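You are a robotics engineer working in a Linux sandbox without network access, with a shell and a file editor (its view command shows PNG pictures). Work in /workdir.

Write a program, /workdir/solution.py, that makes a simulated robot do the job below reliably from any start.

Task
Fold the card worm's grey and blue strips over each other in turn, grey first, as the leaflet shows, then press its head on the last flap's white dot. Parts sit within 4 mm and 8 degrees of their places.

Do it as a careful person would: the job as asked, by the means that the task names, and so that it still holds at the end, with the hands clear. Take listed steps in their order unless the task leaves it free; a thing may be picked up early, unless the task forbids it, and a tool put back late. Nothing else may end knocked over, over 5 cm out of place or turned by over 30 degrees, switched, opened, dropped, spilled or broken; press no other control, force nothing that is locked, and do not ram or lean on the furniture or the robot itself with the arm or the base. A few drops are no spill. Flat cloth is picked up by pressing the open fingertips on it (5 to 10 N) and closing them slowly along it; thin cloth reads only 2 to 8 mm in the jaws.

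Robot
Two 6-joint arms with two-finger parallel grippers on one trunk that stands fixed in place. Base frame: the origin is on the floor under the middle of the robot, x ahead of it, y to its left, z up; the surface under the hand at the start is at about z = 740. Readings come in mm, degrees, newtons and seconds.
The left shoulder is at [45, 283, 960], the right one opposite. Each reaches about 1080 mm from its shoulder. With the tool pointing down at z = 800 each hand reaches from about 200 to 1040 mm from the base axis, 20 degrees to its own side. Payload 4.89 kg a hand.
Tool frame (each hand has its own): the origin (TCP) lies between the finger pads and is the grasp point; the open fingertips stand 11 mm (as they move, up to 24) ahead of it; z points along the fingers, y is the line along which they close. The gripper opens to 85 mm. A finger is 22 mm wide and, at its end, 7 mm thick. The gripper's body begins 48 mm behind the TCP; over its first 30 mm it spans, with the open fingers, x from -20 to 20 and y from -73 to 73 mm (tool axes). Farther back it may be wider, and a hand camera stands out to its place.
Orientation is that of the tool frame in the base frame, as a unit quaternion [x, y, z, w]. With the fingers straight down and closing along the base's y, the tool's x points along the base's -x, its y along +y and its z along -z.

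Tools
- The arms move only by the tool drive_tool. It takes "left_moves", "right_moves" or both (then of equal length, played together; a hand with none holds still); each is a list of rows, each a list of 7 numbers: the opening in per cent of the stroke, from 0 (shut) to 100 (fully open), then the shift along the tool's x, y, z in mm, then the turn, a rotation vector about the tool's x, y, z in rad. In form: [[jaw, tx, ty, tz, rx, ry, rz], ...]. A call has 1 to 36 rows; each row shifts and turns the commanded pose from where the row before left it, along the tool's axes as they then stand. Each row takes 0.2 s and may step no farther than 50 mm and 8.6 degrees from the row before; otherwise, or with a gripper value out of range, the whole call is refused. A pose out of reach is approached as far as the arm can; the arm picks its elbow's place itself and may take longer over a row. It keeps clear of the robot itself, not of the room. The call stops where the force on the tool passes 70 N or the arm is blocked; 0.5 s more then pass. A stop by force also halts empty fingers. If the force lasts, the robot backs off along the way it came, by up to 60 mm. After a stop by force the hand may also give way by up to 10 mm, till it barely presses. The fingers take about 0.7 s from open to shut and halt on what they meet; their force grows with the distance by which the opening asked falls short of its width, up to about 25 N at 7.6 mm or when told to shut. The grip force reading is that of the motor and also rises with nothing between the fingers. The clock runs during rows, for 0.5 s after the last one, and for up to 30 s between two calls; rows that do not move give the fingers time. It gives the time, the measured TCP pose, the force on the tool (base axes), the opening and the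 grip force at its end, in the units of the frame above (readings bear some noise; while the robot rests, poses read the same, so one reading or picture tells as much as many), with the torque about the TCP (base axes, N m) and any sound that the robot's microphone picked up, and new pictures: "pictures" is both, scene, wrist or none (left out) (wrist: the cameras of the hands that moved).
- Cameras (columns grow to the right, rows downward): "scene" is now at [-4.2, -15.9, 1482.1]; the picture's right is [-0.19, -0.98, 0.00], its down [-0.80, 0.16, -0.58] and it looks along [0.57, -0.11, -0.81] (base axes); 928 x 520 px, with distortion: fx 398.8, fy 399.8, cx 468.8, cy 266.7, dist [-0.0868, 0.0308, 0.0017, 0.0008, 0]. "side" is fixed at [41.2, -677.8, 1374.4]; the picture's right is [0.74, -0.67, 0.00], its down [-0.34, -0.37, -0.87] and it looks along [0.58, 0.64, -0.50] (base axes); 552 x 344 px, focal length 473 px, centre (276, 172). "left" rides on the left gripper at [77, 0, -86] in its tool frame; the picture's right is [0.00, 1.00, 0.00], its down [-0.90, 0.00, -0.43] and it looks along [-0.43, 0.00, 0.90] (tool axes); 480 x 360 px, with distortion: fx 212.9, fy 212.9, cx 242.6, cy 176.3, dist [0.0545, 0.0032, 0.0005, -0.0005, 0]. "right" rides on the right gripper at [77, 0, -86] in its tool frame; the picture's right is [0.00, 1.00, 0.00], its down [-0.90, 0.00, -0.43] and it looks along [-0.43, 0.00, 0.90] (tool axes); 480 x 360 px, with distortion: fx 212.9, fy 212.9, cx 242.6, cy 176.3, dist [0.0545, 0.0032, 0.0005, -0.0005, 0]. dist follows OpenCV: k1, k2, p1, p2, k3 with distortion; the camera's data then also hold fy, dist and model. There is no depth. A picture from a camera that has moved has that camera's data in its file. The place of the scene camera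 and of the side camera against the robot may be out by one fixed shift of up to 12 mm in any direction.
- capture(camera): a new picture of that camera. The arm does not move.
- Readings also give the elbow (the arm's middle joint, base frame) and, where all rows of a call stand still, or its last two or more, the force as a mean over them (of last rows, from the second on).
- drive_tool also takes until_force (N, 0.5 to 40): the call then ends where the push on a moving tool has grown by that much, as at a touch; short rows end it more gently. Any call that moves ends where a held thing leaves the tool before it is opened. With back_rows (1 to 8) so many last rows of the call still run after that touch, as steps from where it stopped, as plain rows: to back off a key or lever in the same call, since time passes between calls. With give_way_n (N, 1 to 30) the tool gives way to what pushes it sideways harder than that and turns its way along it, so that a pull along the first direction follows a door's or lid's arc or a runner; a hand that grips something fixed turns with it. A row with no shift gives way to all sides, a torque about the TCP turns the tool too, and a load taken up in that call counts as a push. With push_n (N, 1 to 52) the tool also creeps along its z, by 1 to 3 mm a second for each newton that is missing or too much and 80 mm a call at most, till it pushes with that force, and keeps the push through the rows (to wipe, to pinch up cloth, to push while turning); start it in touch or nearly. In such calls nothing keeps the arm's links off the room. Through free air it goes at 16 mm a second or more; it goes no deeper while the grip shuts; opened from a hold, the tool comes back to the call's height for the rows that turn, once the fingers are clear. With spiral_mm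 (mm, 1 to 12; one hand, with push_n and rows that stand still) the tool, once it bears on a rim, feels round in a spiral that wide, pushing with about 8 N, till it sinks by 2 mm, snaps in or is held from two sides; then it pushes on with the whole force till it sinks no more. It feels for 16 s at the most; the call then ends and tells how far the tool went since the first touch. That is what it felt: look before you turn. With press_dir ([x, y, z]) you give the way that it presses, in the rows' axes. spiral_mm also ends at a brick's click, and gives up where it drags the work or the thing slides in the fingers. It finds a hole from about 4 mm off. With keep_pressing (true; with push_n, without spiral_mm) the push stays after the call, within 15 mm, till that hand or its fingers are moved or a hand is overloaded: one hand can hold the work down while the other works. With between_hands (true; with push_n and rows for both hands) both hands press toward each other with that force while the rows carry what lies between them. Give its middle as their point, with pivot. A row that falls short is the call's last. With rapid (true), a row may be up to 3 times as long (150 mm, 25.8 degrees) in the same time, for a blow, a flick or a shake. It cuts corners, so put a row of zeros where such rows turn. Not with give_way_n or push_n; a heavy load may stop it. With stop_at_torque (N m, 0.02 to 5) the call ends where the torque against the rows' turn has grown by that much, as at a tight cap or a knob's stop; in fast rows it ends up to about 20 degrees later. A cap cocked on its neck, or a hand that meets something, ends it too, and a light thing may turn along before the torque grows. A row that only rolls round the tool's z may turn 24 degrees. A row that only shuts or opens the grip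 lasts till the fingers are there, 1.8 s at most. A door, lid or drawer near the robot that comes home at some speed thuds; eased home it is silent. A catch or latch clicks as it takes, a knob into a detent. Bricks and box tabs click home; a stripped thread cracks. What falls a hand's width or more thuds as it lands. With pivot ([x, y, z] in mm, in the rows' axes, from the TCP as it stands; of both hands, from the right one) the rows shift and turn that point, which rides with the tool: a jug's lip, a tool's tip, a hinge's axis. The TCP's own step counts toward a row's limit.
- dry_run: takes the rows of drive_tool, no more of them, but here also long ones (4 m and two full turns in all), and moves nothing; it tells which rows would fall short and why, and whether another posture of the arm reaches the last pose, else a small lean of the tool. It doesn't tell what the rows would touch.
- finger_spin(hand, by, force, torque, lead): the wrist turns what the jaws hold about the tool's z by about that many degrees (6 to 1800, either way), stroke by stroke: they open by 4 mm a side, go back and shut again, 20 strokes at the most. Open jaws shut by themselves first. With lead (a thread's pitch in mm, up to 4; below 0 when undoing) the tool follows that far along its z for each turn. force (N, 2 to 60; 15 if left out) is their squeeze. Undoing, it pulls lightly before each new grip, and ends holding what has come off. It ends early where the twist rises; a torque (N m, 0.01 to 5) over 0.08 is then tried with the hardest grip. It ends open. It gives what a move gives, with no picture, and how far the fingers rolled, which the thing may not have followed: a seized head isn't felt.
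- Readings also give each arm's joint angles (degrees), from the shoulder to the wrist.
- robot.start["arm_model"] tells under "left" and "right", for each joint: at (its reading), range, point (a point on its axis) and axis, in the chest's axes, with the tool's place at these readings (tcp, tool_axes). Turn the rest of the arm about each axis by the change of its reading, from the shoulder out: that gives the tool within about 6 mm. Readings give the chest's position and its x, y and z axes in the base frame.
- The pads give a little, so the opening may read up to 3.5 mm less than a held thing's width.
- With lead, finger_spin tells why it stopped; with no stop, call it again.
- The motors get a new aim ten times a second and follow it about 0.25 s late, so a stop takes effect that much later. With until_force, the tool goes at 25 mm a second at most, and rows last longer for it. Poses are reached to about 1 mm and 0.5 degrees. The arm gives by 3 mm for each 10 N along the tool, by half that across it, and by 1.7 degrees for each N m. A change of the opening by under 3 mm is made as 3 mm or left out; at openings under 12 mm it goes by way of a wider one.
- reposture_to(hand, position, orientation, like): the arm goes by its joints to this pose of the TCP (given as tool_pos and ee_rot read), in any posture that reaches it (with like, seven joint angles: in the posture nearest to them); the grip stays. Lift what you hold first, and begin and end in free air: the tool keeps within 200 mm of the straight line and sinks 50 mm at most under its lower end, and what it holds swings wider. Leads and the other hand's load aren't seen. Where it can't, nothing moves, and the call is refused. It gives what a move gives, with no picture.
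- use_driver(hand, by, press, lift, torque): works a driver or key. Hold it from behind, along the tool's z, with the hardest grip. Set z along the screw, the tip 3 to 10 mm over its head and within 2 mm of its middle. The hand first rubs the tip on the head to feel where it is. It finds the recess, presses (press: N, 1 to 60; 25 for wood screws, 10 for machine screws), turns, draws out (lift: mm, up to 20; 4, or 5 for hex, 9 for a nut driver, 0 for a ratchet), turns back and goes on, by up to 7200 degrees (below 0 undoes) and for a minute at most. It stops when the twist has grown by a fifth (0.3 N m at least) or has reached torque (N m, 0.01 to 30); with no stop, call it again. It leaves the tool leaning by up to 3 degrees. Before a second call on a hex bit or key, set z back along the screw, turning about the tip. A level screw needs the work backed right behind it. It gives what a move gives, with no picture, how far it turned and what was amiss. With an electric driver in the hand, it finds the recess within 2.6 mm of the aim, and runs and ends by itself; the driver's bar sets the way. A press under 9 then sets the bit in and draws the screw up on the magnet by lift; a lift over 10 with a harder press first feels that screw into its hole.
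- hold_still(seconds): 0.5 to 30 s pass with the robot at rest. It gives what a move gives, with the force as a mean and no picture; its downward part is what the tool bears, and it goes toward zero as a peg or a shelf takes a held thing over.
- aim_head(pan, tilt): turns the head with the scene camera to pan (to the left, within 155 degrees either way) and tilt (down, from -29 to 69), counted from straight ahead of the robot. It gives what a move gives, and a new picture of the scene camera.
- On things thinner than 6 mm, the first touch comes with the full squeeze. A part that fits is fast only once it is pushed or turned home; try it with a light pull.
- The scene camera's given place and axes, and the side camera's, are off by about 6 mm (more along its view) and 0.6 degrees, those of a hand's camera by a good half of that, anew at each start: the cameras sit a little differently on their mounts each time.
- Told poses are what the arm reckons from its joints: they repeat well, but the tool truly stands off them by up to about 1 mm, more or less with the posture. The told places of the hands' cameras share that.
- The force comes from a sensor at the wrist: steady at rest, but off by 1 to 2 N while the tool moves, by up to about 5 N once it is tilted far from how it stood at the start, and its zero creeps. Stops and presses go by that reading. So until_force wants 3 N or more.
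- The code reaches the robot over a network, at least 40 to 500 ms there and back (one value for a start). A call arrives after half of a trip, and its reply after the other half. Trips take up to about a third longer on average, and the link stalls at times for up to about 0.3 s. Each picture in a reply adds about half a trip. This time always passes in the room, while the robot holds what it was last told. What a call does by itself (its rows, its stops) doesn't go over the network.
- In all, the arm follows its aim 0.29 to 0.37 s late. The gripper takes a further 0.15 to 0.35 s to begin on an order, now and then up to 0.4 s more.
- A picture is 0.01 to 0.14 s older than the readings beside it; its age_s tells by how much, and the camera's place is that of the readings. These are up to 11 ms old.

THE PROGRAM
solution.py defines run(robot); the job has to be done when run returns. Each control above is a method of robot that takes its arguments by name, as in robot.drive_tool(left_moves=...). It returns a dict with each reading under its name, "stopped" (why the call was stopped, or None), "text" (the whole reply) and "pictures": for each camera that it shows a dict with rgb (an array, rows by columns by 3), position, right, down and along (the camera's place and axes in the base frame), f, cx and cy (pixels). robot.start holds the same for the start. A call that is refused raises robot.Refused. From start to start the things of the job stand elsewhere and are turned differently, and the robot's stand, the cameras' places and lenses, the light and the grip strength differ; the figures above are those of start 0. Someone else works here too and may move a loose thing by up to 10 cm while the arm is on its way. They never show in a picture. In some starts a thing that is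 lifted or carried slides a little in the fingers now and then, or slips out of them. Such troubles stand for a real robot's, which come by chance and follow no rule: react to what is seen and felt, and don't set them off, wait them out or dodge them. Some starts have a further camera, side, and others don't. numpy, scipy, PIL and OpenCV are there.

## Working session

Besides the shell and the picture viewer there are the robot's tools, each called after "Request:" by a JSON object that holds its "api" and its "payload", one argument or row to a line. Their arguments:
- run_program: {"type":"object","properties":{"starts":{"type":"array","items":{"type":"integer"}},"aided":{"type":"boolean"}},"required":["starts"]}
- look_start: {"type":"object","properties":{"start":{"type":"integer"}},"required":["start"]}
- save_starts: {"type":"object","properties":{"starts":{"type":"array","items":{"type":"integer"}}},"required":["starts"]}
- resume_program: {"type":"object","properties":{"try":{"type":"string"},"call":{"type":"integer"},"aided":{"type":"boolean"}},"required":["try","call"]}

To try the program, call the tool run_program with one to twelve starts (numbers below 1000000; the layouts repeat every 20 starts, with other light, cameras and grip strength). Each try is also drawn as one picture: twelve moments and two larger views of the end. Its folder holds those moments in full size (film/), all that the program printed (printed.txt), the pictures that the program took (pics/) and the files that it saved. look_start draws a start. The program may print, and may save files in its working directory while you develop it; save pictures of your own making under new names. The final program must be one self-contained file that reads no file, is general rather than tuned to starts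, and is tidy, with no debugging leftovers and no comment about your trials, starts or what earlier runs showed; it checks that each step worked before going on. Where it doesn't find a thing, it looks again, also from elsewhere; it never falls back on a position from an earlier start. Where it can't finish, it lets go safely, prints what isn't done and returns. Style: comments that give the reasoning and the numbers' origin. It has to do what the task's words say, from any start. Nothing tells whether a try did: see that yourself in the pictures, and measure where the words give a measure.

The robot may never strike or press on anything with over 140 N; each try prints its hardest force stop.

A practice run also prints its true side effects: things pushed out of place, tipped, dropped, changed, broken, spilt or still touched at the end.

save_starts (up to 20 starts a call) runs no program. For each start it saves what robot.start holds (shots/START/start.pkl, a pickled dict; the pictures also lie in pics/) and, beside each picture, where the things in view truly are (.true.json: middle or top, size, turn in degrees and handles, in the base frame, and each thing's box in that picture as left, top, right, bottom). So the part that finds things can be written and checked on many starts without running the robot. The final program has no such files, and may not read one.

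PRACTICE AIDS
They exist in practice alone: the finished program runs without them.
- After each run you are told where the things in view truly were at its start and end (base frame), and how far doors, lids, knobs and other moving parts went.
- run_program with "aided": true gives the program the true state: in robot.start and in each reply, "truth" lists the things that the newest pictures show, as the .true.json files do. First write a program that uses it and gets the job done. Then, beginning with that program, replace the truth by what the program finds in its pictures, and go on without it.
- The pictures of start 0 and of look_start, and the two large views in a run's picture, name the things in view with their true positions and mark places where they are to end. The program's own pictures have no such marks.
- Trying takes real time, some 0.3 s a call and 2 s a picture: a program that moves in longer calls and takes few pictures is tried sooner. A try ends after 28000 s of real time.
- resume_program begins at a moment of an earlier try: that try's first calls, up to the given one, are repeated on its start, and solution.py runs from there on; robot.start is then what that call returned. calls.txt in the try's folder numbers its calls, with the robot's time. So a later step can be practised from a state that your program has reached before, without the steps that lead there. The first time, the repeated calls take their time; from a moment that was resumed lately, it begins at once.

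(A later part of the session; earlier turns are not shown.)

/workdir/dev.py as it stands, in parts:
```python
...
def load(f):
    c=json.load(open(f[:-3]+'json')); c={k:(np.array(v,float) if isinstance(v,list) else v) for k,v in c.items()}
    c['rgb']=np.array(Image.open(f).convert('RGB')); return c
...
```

View /workdir/pics/s.png

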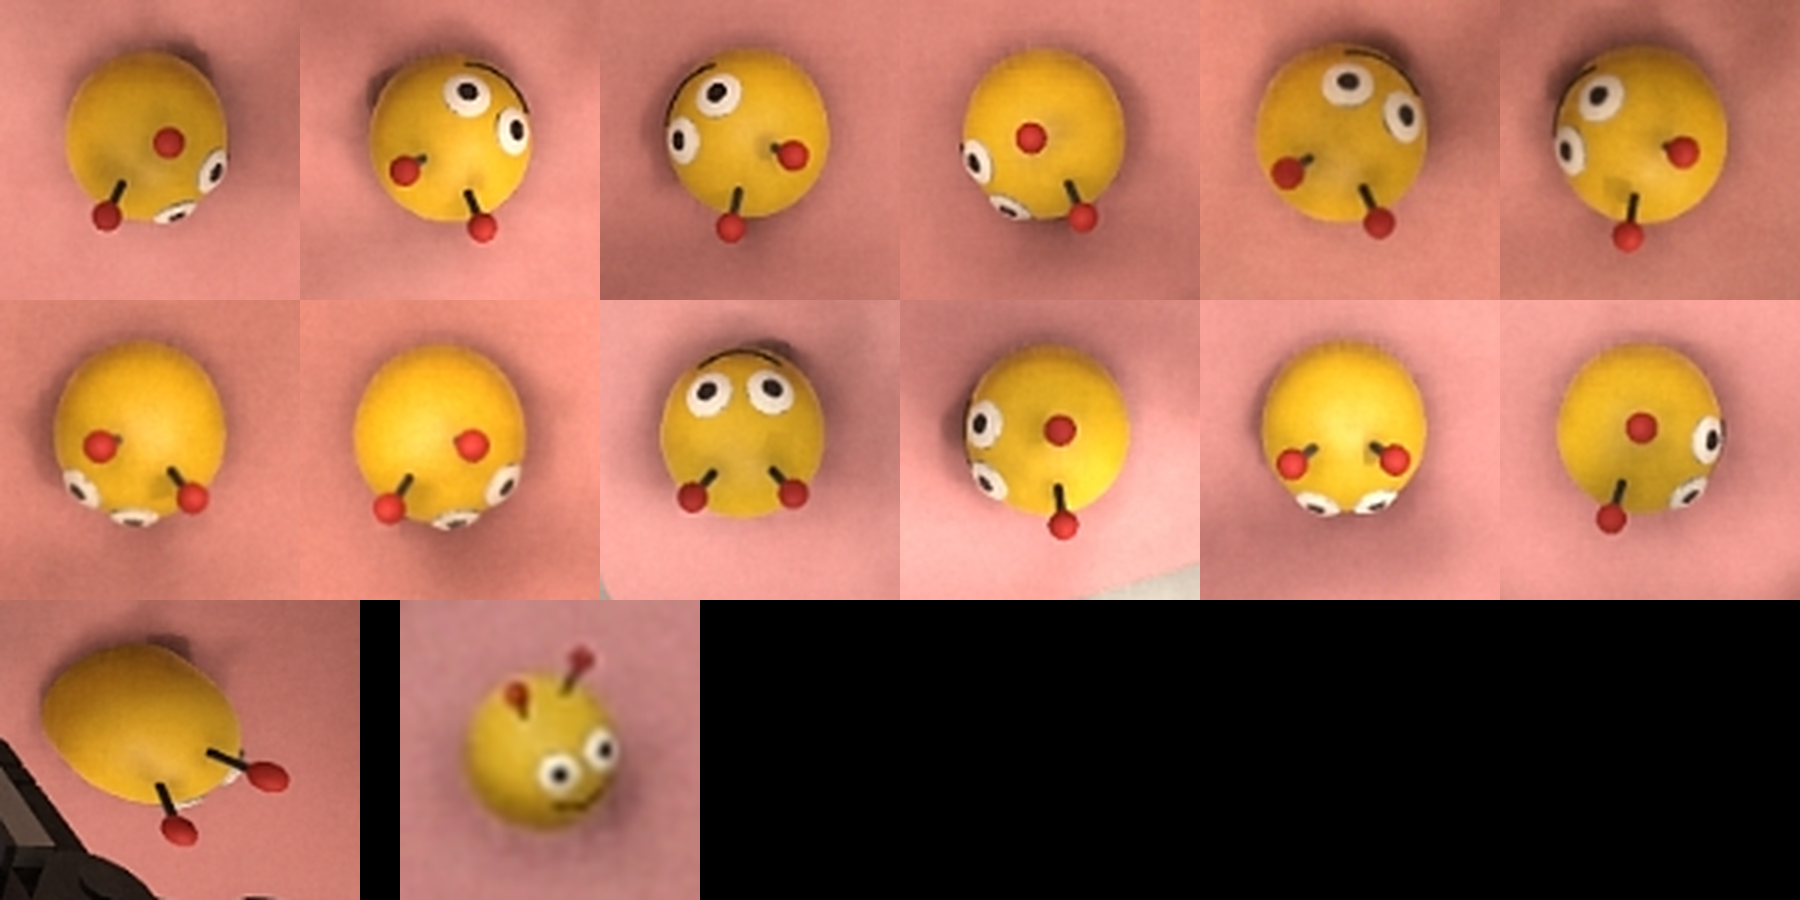

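```bash
cd /workdir
cat e5.py; cat runs/019_start9/printed.txt | cut -c1-200 | head -40; echo; cat runs/020_start9/printed.txt | cut -c1-200 | head -60; python - <<'E'
import pickle
for s in range(20):
    r=pickle.load(open(f'/workdir/shots/{s}/start.pkl','rb'))
    print(s,r['left_tool_pos'],r['right_tool_pos'],r['left_ee_rot'],r['right_ee_rot'],list(r['pictures']))
print(r.keys())
E
```

```text
def run(robot):
    b=Bot(robot); Rt=Arm(b,'right'); Rt.jaw=0
    def see(tag):
        r=robot.capture(camera='scene'); h=truth(r)['worm head']; print('#',tag,state(r)[5:].replace('.0,',',').replace('-0.0','0'),h['centre'],h['yaw'],h['tilt'],b.r['right_tool_pos'],b.r.get('right_mean force'),[l for l in b.r['text'].split('\n') if 'sound' in l or 'heard' in l or 'click' in l]); return r
    see('start'); top=Rt.cmd[0].copy()
    for F in (22,8,8,8,8,8,8):
        Rt.touch(20,3); r=Rt.press(F,10,False); see('press %g'%F)
        Rt.lift(UP*10); Rt.go(top+UP*6,mm=5); b.r=robot.hold_still(seconds=1); see('   up')
# start [411, -10, 762.0] -45.0 0 | 179.3 178.5 -177.7 -176.9 176.8 176.2 -166.0 [402.0, 1.0, 824.0] 135.0 0 [401.4, 0.4, 826.8] None []
# press 2 [411, -10, 762.0] -45.0 0 | 180.7 180.7 -180.3 -181.0 180.8 180.3 -181.3 [402.0, 1.0, 810.0] 135.0 0 [401.4, 0.7, 813.4] [-0.04, 0.44, 1.47] []
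#    up [411, -10, 762.0] -45.0 0 | 179.3 178.5 -177.7 -176.9 176.8 176.1 -163.8 [402.0, 1.0, 830.0] 135.0 0 [401.1, 0.3, 832.7] [-0.48, 0.13, -0.6] []
# press 5 [411, -9, 762.0] -45.0 0 | 180.7 180.8 -180.7 -181.4 181.1 180.6 -181.4 [402.0, 0.0, 810.0] 135.0 0 [401.5, 0.3, 813.3] [-0.87, -0.14, 4.25] []
#    up [415, -13, 775.0] -45.0 12 | 179.2 178.4 -177.5 -176.6 176.5 176.0 -166.6 [402.0, 1.0, 830.0] 135.0 0 [401.2, 1.0, 832.7] [-0.34, 0.29, -0.96] []
# press 8 [411, -9, 762.0] -45.0 0 | 180.7 180.8 -180.7 -181.4 181.1 180.6 -181.5 [403.0, 1.0, 810.0] 135.0 0 [402.0, 0.6, 813.0] [-1.45, -0.29, 6.38] []
#    up [414, -13, 775.0] -45.0 12 | 179.2 178.4 -177.5 -176.6 176.5 176.0 -166.7 [402.0, 1.0, 829.0] 135.0 0 [400.9, 0.5, 832.4] [-0.28, 0.09, -1.05] []
# press 12 [411, -9, 762.0] -45.0 0 | 180.7 180.9 -180.7 -181.4 181.2 180.7 -181.6 [402.0, 1.0, 810.0] 135.0 0 [401.5, 0.9, 812.9] [-2.09, -0.5, 9.28] []
#    up [415, -13, 776.0] -45.0 12 | 179.2 178.4 -177.5 -176.6 176.5 175.9 -166.3 [402.0, 1.0, 830.0] 135.0 0 [401.1, 0.6, 832.8] [-0.68, 0.0, -0.92] []
# press 16 [411, -9, 762.0] -45.0 0 | 180.8 180.9 -180.8 -181.5 181.2 180.7 -181.7 [403.0, 1.0, 810.0] 135.0 0 [402.0, 0.5, 812.9] [-3.56, -1.25, 13.57] []
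#    up [411, -9, 762.0] -45.0 0 | 179.3 178.5 -177.7 -176.9 176.8 176.1 -163.8 [402.0, 0.0, 829.0] 135.0 0 [401.0, -0.6, 832.0] [-0.52, 0.39, -0.8] []
# press 22 [412, -9, 762.0] -45.0 0 | 180.8 180.9 -180.8 -181.6 181.3 180.7 -181.8 [402.0, 0.0, 810.0] 135.0 0 [401.3, -0.2, 812.8] [-4.81, -2.03, 19.08] []
#    up [412, -9, 762.0] -45.0 0 | 179.3 178.5 -177.7 -176.9 176.8 176.1 -163.8 [402.0, 1.0, 829.0] 135.0 0 [401.0, 0.7, 832.4] [-0.33, 0.07, -0.48] []
# press 30 [412, -8, 762.0] -45.0 0 | 180.8 181.0 -180.9 -181.7 181.2 180.8 -181.9 [402.0, 1.0, 810.0] 135.0 1 [401.6, 1.1, 812.7] [-4.87, -1.4, 25.84] []
off right 2.7 [36.5, 21.3, 0.0, 115.1, 136.1, 90.0, -0.2] [-0.3, 0.1, -0.7] []
#    up [411, -9, 762.0] -45.0 0 | 179.3 178.5 -177.7 -176.9 176.8 176.1 -163.8 [402.0, 0.0, 827.0] 135.0 0 [401.2, -0.3, 830.1] [-0.34, 0.16, -0.63] []

# start [411, -10, 762.0] -45.0 0 | 179.3 178.5 -177.7 None 176.8 176.2 -166.0 [402.0, 1.0, 824.0] 135.0 0 [401.4, 0.4, 826.8] None []
# press 22 [411, -10, 762.0] -45.0 0 | 180.8 180.9 -180.8 None 181.3 180.7 -181.7 [402.0, 1.0, 810.0] 135.0 0 [401.9, 0.8, 812.7] [-4.07, -0.1, 19.01] []
#    up [410, -10, 762.0] -44.0 0 | 179.3 178.5 -177.7 None 176.8 176.1 -163.8 [403.0, 0.0, 830.0] 135.0 0 [401.9, -0.0, 832.4] [-0.51, -0.23, -0.3] []
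# press 8 [411, -10, 762.0] -44.0 0 | 180.7 180.8 -180.7 None 181.2 180.6 -181.5 [403.0, 1.0, 810.0] 135.0 0 [402.1, 0.6, 813.2] [-1.6, -0.53, 6.94] []
#    up [410, -10, 762.0] -45.0 0 | 179.3 178.5 -177.7 None 176.8 176.1 -163.8 [402.0, 1.0, 829.0] 135.0 0 [401.0, 0.1, 831.9] [-0.33, 0.17, -0.3] []
# press 8 [410, -10, 762.0] -44.0 0 | 180.7 180.8 -180.7 None 181.1 180.7 -181.6 [402.0, 1.0, 810.0] 135.0 0 [401.5, 0.6, 813.1] [-1.77, -0.72, 7.11] []
#    up [414, -14, 776.0] -44.0 12 | 179.2 178.4 -177.5 None 176.5 175.9 -166.2 [402.0, 1.0, 830.0] 135.0 0 [401.3, 0.3, 833.1] [-0.31, -0.02, -1.19] []
# press 8 [410, -10, 762.0] -44.0 0 | 180.7 180.8 -180.7 None 181.1 180.7 -181.6 [403.0, 1.0, 810.0] 135.0 0 [401.8, 0.7, 813.1] [-1.58, -0.74, 6.38] []
#    up [414, -14, 776.0] -44.0 12 | 179.2 178.4 -177.5 None 176.5 175.9 -166.2 [401.0, 1.0, 830.0] 135.0 0 [400.9, 0.3, 833.3] [-0.8, 0.26, -1.12] []
# press 8 [410, -10, 762.0] -44.0 0 | 180.7 180.8 -180.7 None 181.1 180.6 -181.5 [402.0, 1.0, 810.0] 135.0 0 [401.3, 0.6, 813.2] [-1.75, -0.7, 6.05] []
#    up [414, -14, 775.0] -44.0 11 | 179.2 178.4 -177.5 None 176.5 176.0 -166.8 [402.0, 1.0, 829.0] 135.0 0 [400.8, 0.5, 832.4] [-0.29, -0.11, -0.93] []
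# press 8 [409, -10, 762.0] -44.0 0 | 180.7 180.8 -180.7 None 181.1 180.6 -181.5 [401.0, 1.0, 810.0] 135.0 0 [400.5, 0.3, 813.2] [-1.75, -0.38, 5.88] []
#    up [414, -14, 775.0] -44.0 12 | 179.2 178.4 -177.5 None 176.5 176.0 -166.6 [402.0, 1.0, 830.0] 135.0 0 [401.3, 0.2, 832.8] [-0.24, 0.57, -1.06] []
# press 8 [411, -10, 762.0] -44.0 0 | 180.7 180.8 -180.7 None 181.1 180.7 -181.6 [403.0, 1.0, 810.0] 135.0 0 [402.0, 0.5, 813.2] [-1.57, -0.76, 6.22] []
#    up [413, -14, 775.0] -44.0 11 | 179.2 178.4 -177.5 None 176.5 176.0 -166.9 [401.0, 1.0, 829.0] 135.0 0 [400.8, 0.3, 832.4] [-0.24, 0.26, -0.97] []
0 [585.7, 227.0, 1098.3] [590.6, -410.6, 1025.8] [0.0, 1.0, 0.0, 0.001] [0.0, 1.0, 0.0, 0.0] ['scene', 'right', 'left', 'side']
1 [531.9, 176.9, 1083.0] [577.5, -233.8, 1091.5] [0.0, 1.0, 0.0, 0.0] [0.0, 1.0, 0.0, 0.0] ['scene', 'right', 'left', 'side']
2 [656.1, 312.8, 1097.1] [664.7, -299.8, 999.2] [-0.001, 1.0, -0.001, 0.0] [0.0, 1.0, 0.0, 0.0] ['scene', 'right', 'left', 'side']
3 [654.6, 281.9, 1083.0] [510.0, -321.2, 1051.6] [0.0, 1.0, 0.0, 0.0] [0.0, 1.0, 0.0, 0.0] ['scene', 'right', 'left', 'side']
4 [553.8, 87.5, 990.6] [529.7, -370.8, 1016.0] [0.0, 1.0, 0.0, 0.0] [0.0, 1.0, 0.0, 0.0] ['scene', 'right', 'left', 'side']
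5 [585.3, 150.9, 1080.1] [619.2, -402.5, 1090.5] [0.002, 1.0, -0.002, -0.001] [0.0, 1.0, 0.0, 0.0] ['scene', 'right', 'left', 'side']
6 [544.2, 349.8, 1098.7] [631.9, -165.6, 1055.8] [0.0, 1.0, 0.0, 0.0] [0.0, 1.0, 0.0, 0.0] ['scene', 'right', 'left', 'side']
7 [625.4, 152.6, 1020.6] [638.1, -308.6, 1046.4] [0.0, 1.0, 0.0, 0.0] [0.0, 1.0, 0.0, 0.0] ['scene', 'right', 'left', 'side']
8 [545.4, 128.2, 1095.7] [512.2, -227.5, 1088.1] [0.0, 1.0, 0.0, 0.0] [0.0, 1.0, 0.0, 0.0] ['scene', 'right', 'left', 'side']
9 [642.7, 205.2, 1054.2] [651.6, -242.6, 1055.6] [0.0, 1.0, 0.0, 0.0] [0.0, 1.0, 0.0, 0.0] ['scene', 'right', 'left', 'side']
10 [516.9, 218.8, 1013.5] [593.9, -191.2, 1069.1] [0.001, 1.0, 0.001, 0.002] [0.0, 1.0, 0.0, 0.0] ['scene', 'right', 'left', 'side']
11 [674.9, 374.2, 989.5] [637.7, -234.0, 1040.2] [0.0, 1.0, 0.0, 0.0] [0.0, 1.0, 0.0, 0.001] ['scene', 'right', 'left', 'side']
12 [607.8, 229.8, 1070.2] [672.5, -342.8, 1053.8] [0.0, 1.0, 0.0, 0.0] [0.0, 1.0, 0.0, 0.0] ['scene', 'right', 'left', 'side']
13 [552.4, 94.8, 1008.5] [500.0, -349.9, 1076.1] [0.0, 1.0, 0.0, 0.0] [0.0, 1.0, 0.0, 0.001] ['scene', 'right', 'left', 'side']
14 [580.3, 222.0, 1038.2] [620.1, -322.1, 1068.3] [0.0, 1.0, 0.0, 0.0] [-0.001, 1.0, 0.0, 0.0] ['scene', 'right', 'left', 'side']
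15 [534.3, 169.6, 1016.7] [694.5, -405.5, 997.5] [0.0, 1.0, 0.0, 0.0] [0.0, 1.0, 0.0, 0.0] ['scene', 'right', 'left', 'side']
16 [552.6, 92.2, 1079.1] [487.2, -374.7, 1049.1] [-0.001, 1.0, -0.001, 0.0] [0.0, 1.0, 0.0, 0.0] ['scene', 'right', 'left', 'side']
17 [543.6, 138.6, 1035.3] [661.1, -275.9, 994.1] [0.0, 1.0, -0.001, 0.0] [0.0, 1.0, 0.0, 0.0] ['scene', 'right', 'left', 'side']
18 [548.3, 116.2, 1014.6] [534.8, -375.0, 1093.2] [-0.001, 1.0, 0.0, 0.0] [-0.001, 1.0, -0.002, 0.001] ['scene', 'right', 'left', 'side']
19 [642.4, 267.9, 1041.7] [597.4, -328.4, 1045.8] [-0.001, 1.0, 0.0, 0.0] [-0.001, 1.0, 0.0, 0.0] ['scene', 'right', 'left', 'side']
dict_keys(['stopped', 'text', 't', 'left_tool_pos', 'left_ee_rot', 'left_ft_force', 'left_ft_torque', 'left_grip_width', 'left_finger_force', 'left_joint angles', 'left_elbow', 'right_tool_pos', 'right_ee_rot', 'right_ft_force', 'right_ft_torque', 'right_grip_width', 'right_finger_force', 'right_joint angles', 'right_elbow', 'chest position', 'chest axes', 'head pan, tilt', 'pictures', 'arm_model'])
```

```bash
cd /workdir && grep -rhi "stop" runs/0*/printed.txt | cut -c1-220 | sort | uniq -c | sort -rn | head -20; head -12 runs/018_start9/calls.txt; grep -rh "^off" runs/01[2-8]*/printed.txt | cut -c1-260 | head -20
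```

```text
      5 STOP stopped in row 7 (left hand): the force on the tool changed by as much as was asked; the commanded pose now lies on the row's line, as far along as the tool got
      4 STOP stopped in row 7 (left hand): the force on the tool changed by as much
      3 STOP stopped in row 9 (left hand): the force on the tool changed by as much
      3 STOP stopped in row 8 (left hand): the force on the tool changed by as much
      2 STOP stopped in row 16 (left hand): the force on the tool changed by as much as was asked; the commanded pose now lies on the row's line, as far along as the tool got
      1 stopped in row 9 (right hand): the force on the tool changed by as much as was asked; the commanded pose now lies on the row's line, as far along as the tool got
      1 dict_keys(['stopped', 'text', 't', 'left_tool_pos', 'left_ee_rot', 'left_ft_force', 'left_ft_torque', 'left_grip_width', 'left_finger_force', 'left_joint angles', 'left_elbow', 'right_tool_pos', 'right_ee_rot', 'right_ft
      1 dict_keys(['stopped', 'text', 'left hand would fall short', 'pictures']) left hand would fall short: row 19, 20 (row 19: the arm would meet the robot's body; short by 6.0 mm and 0.0 degrees; no clear posture reaches the 
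      1 STOP stopped in row 4 (right hand): the force on the tool changed by as much as was asked; the commanded pose now lies on the row's line, as far along as the tool got
      1 STOP stopped in row 17 (left hand): the force on the tool changed by as much as was asked; the commanded pose now lies on the row's line, as far along as the tool got
      1 STOP stopped in row 10 (right hand): the force on the tool changed by as mu
      1 STOP left stopped in row 4 (left hand): the arm was blocked; the commanded pose is now the measured one
1 2.1 s drive_tool
2 5.5 s drive_tool
3 7.5 s drive_tool
4 11.8 s drive_tool
5 13.2 s drive_tool
6 14.9 s drive_tool
7 18.1 s drive_tool
8 19.2 s drive_tool
9 21.2 s drive_tool
10 24.1 s drive_tool
11 25.3 s drive_tool
12 26.5 s drive_tool
off left 2.6 [21.8, 39.0, 0.0, 143.2, 225.3, 73.7, 73.1] [-1.9, 2.3, 3.6] []
```

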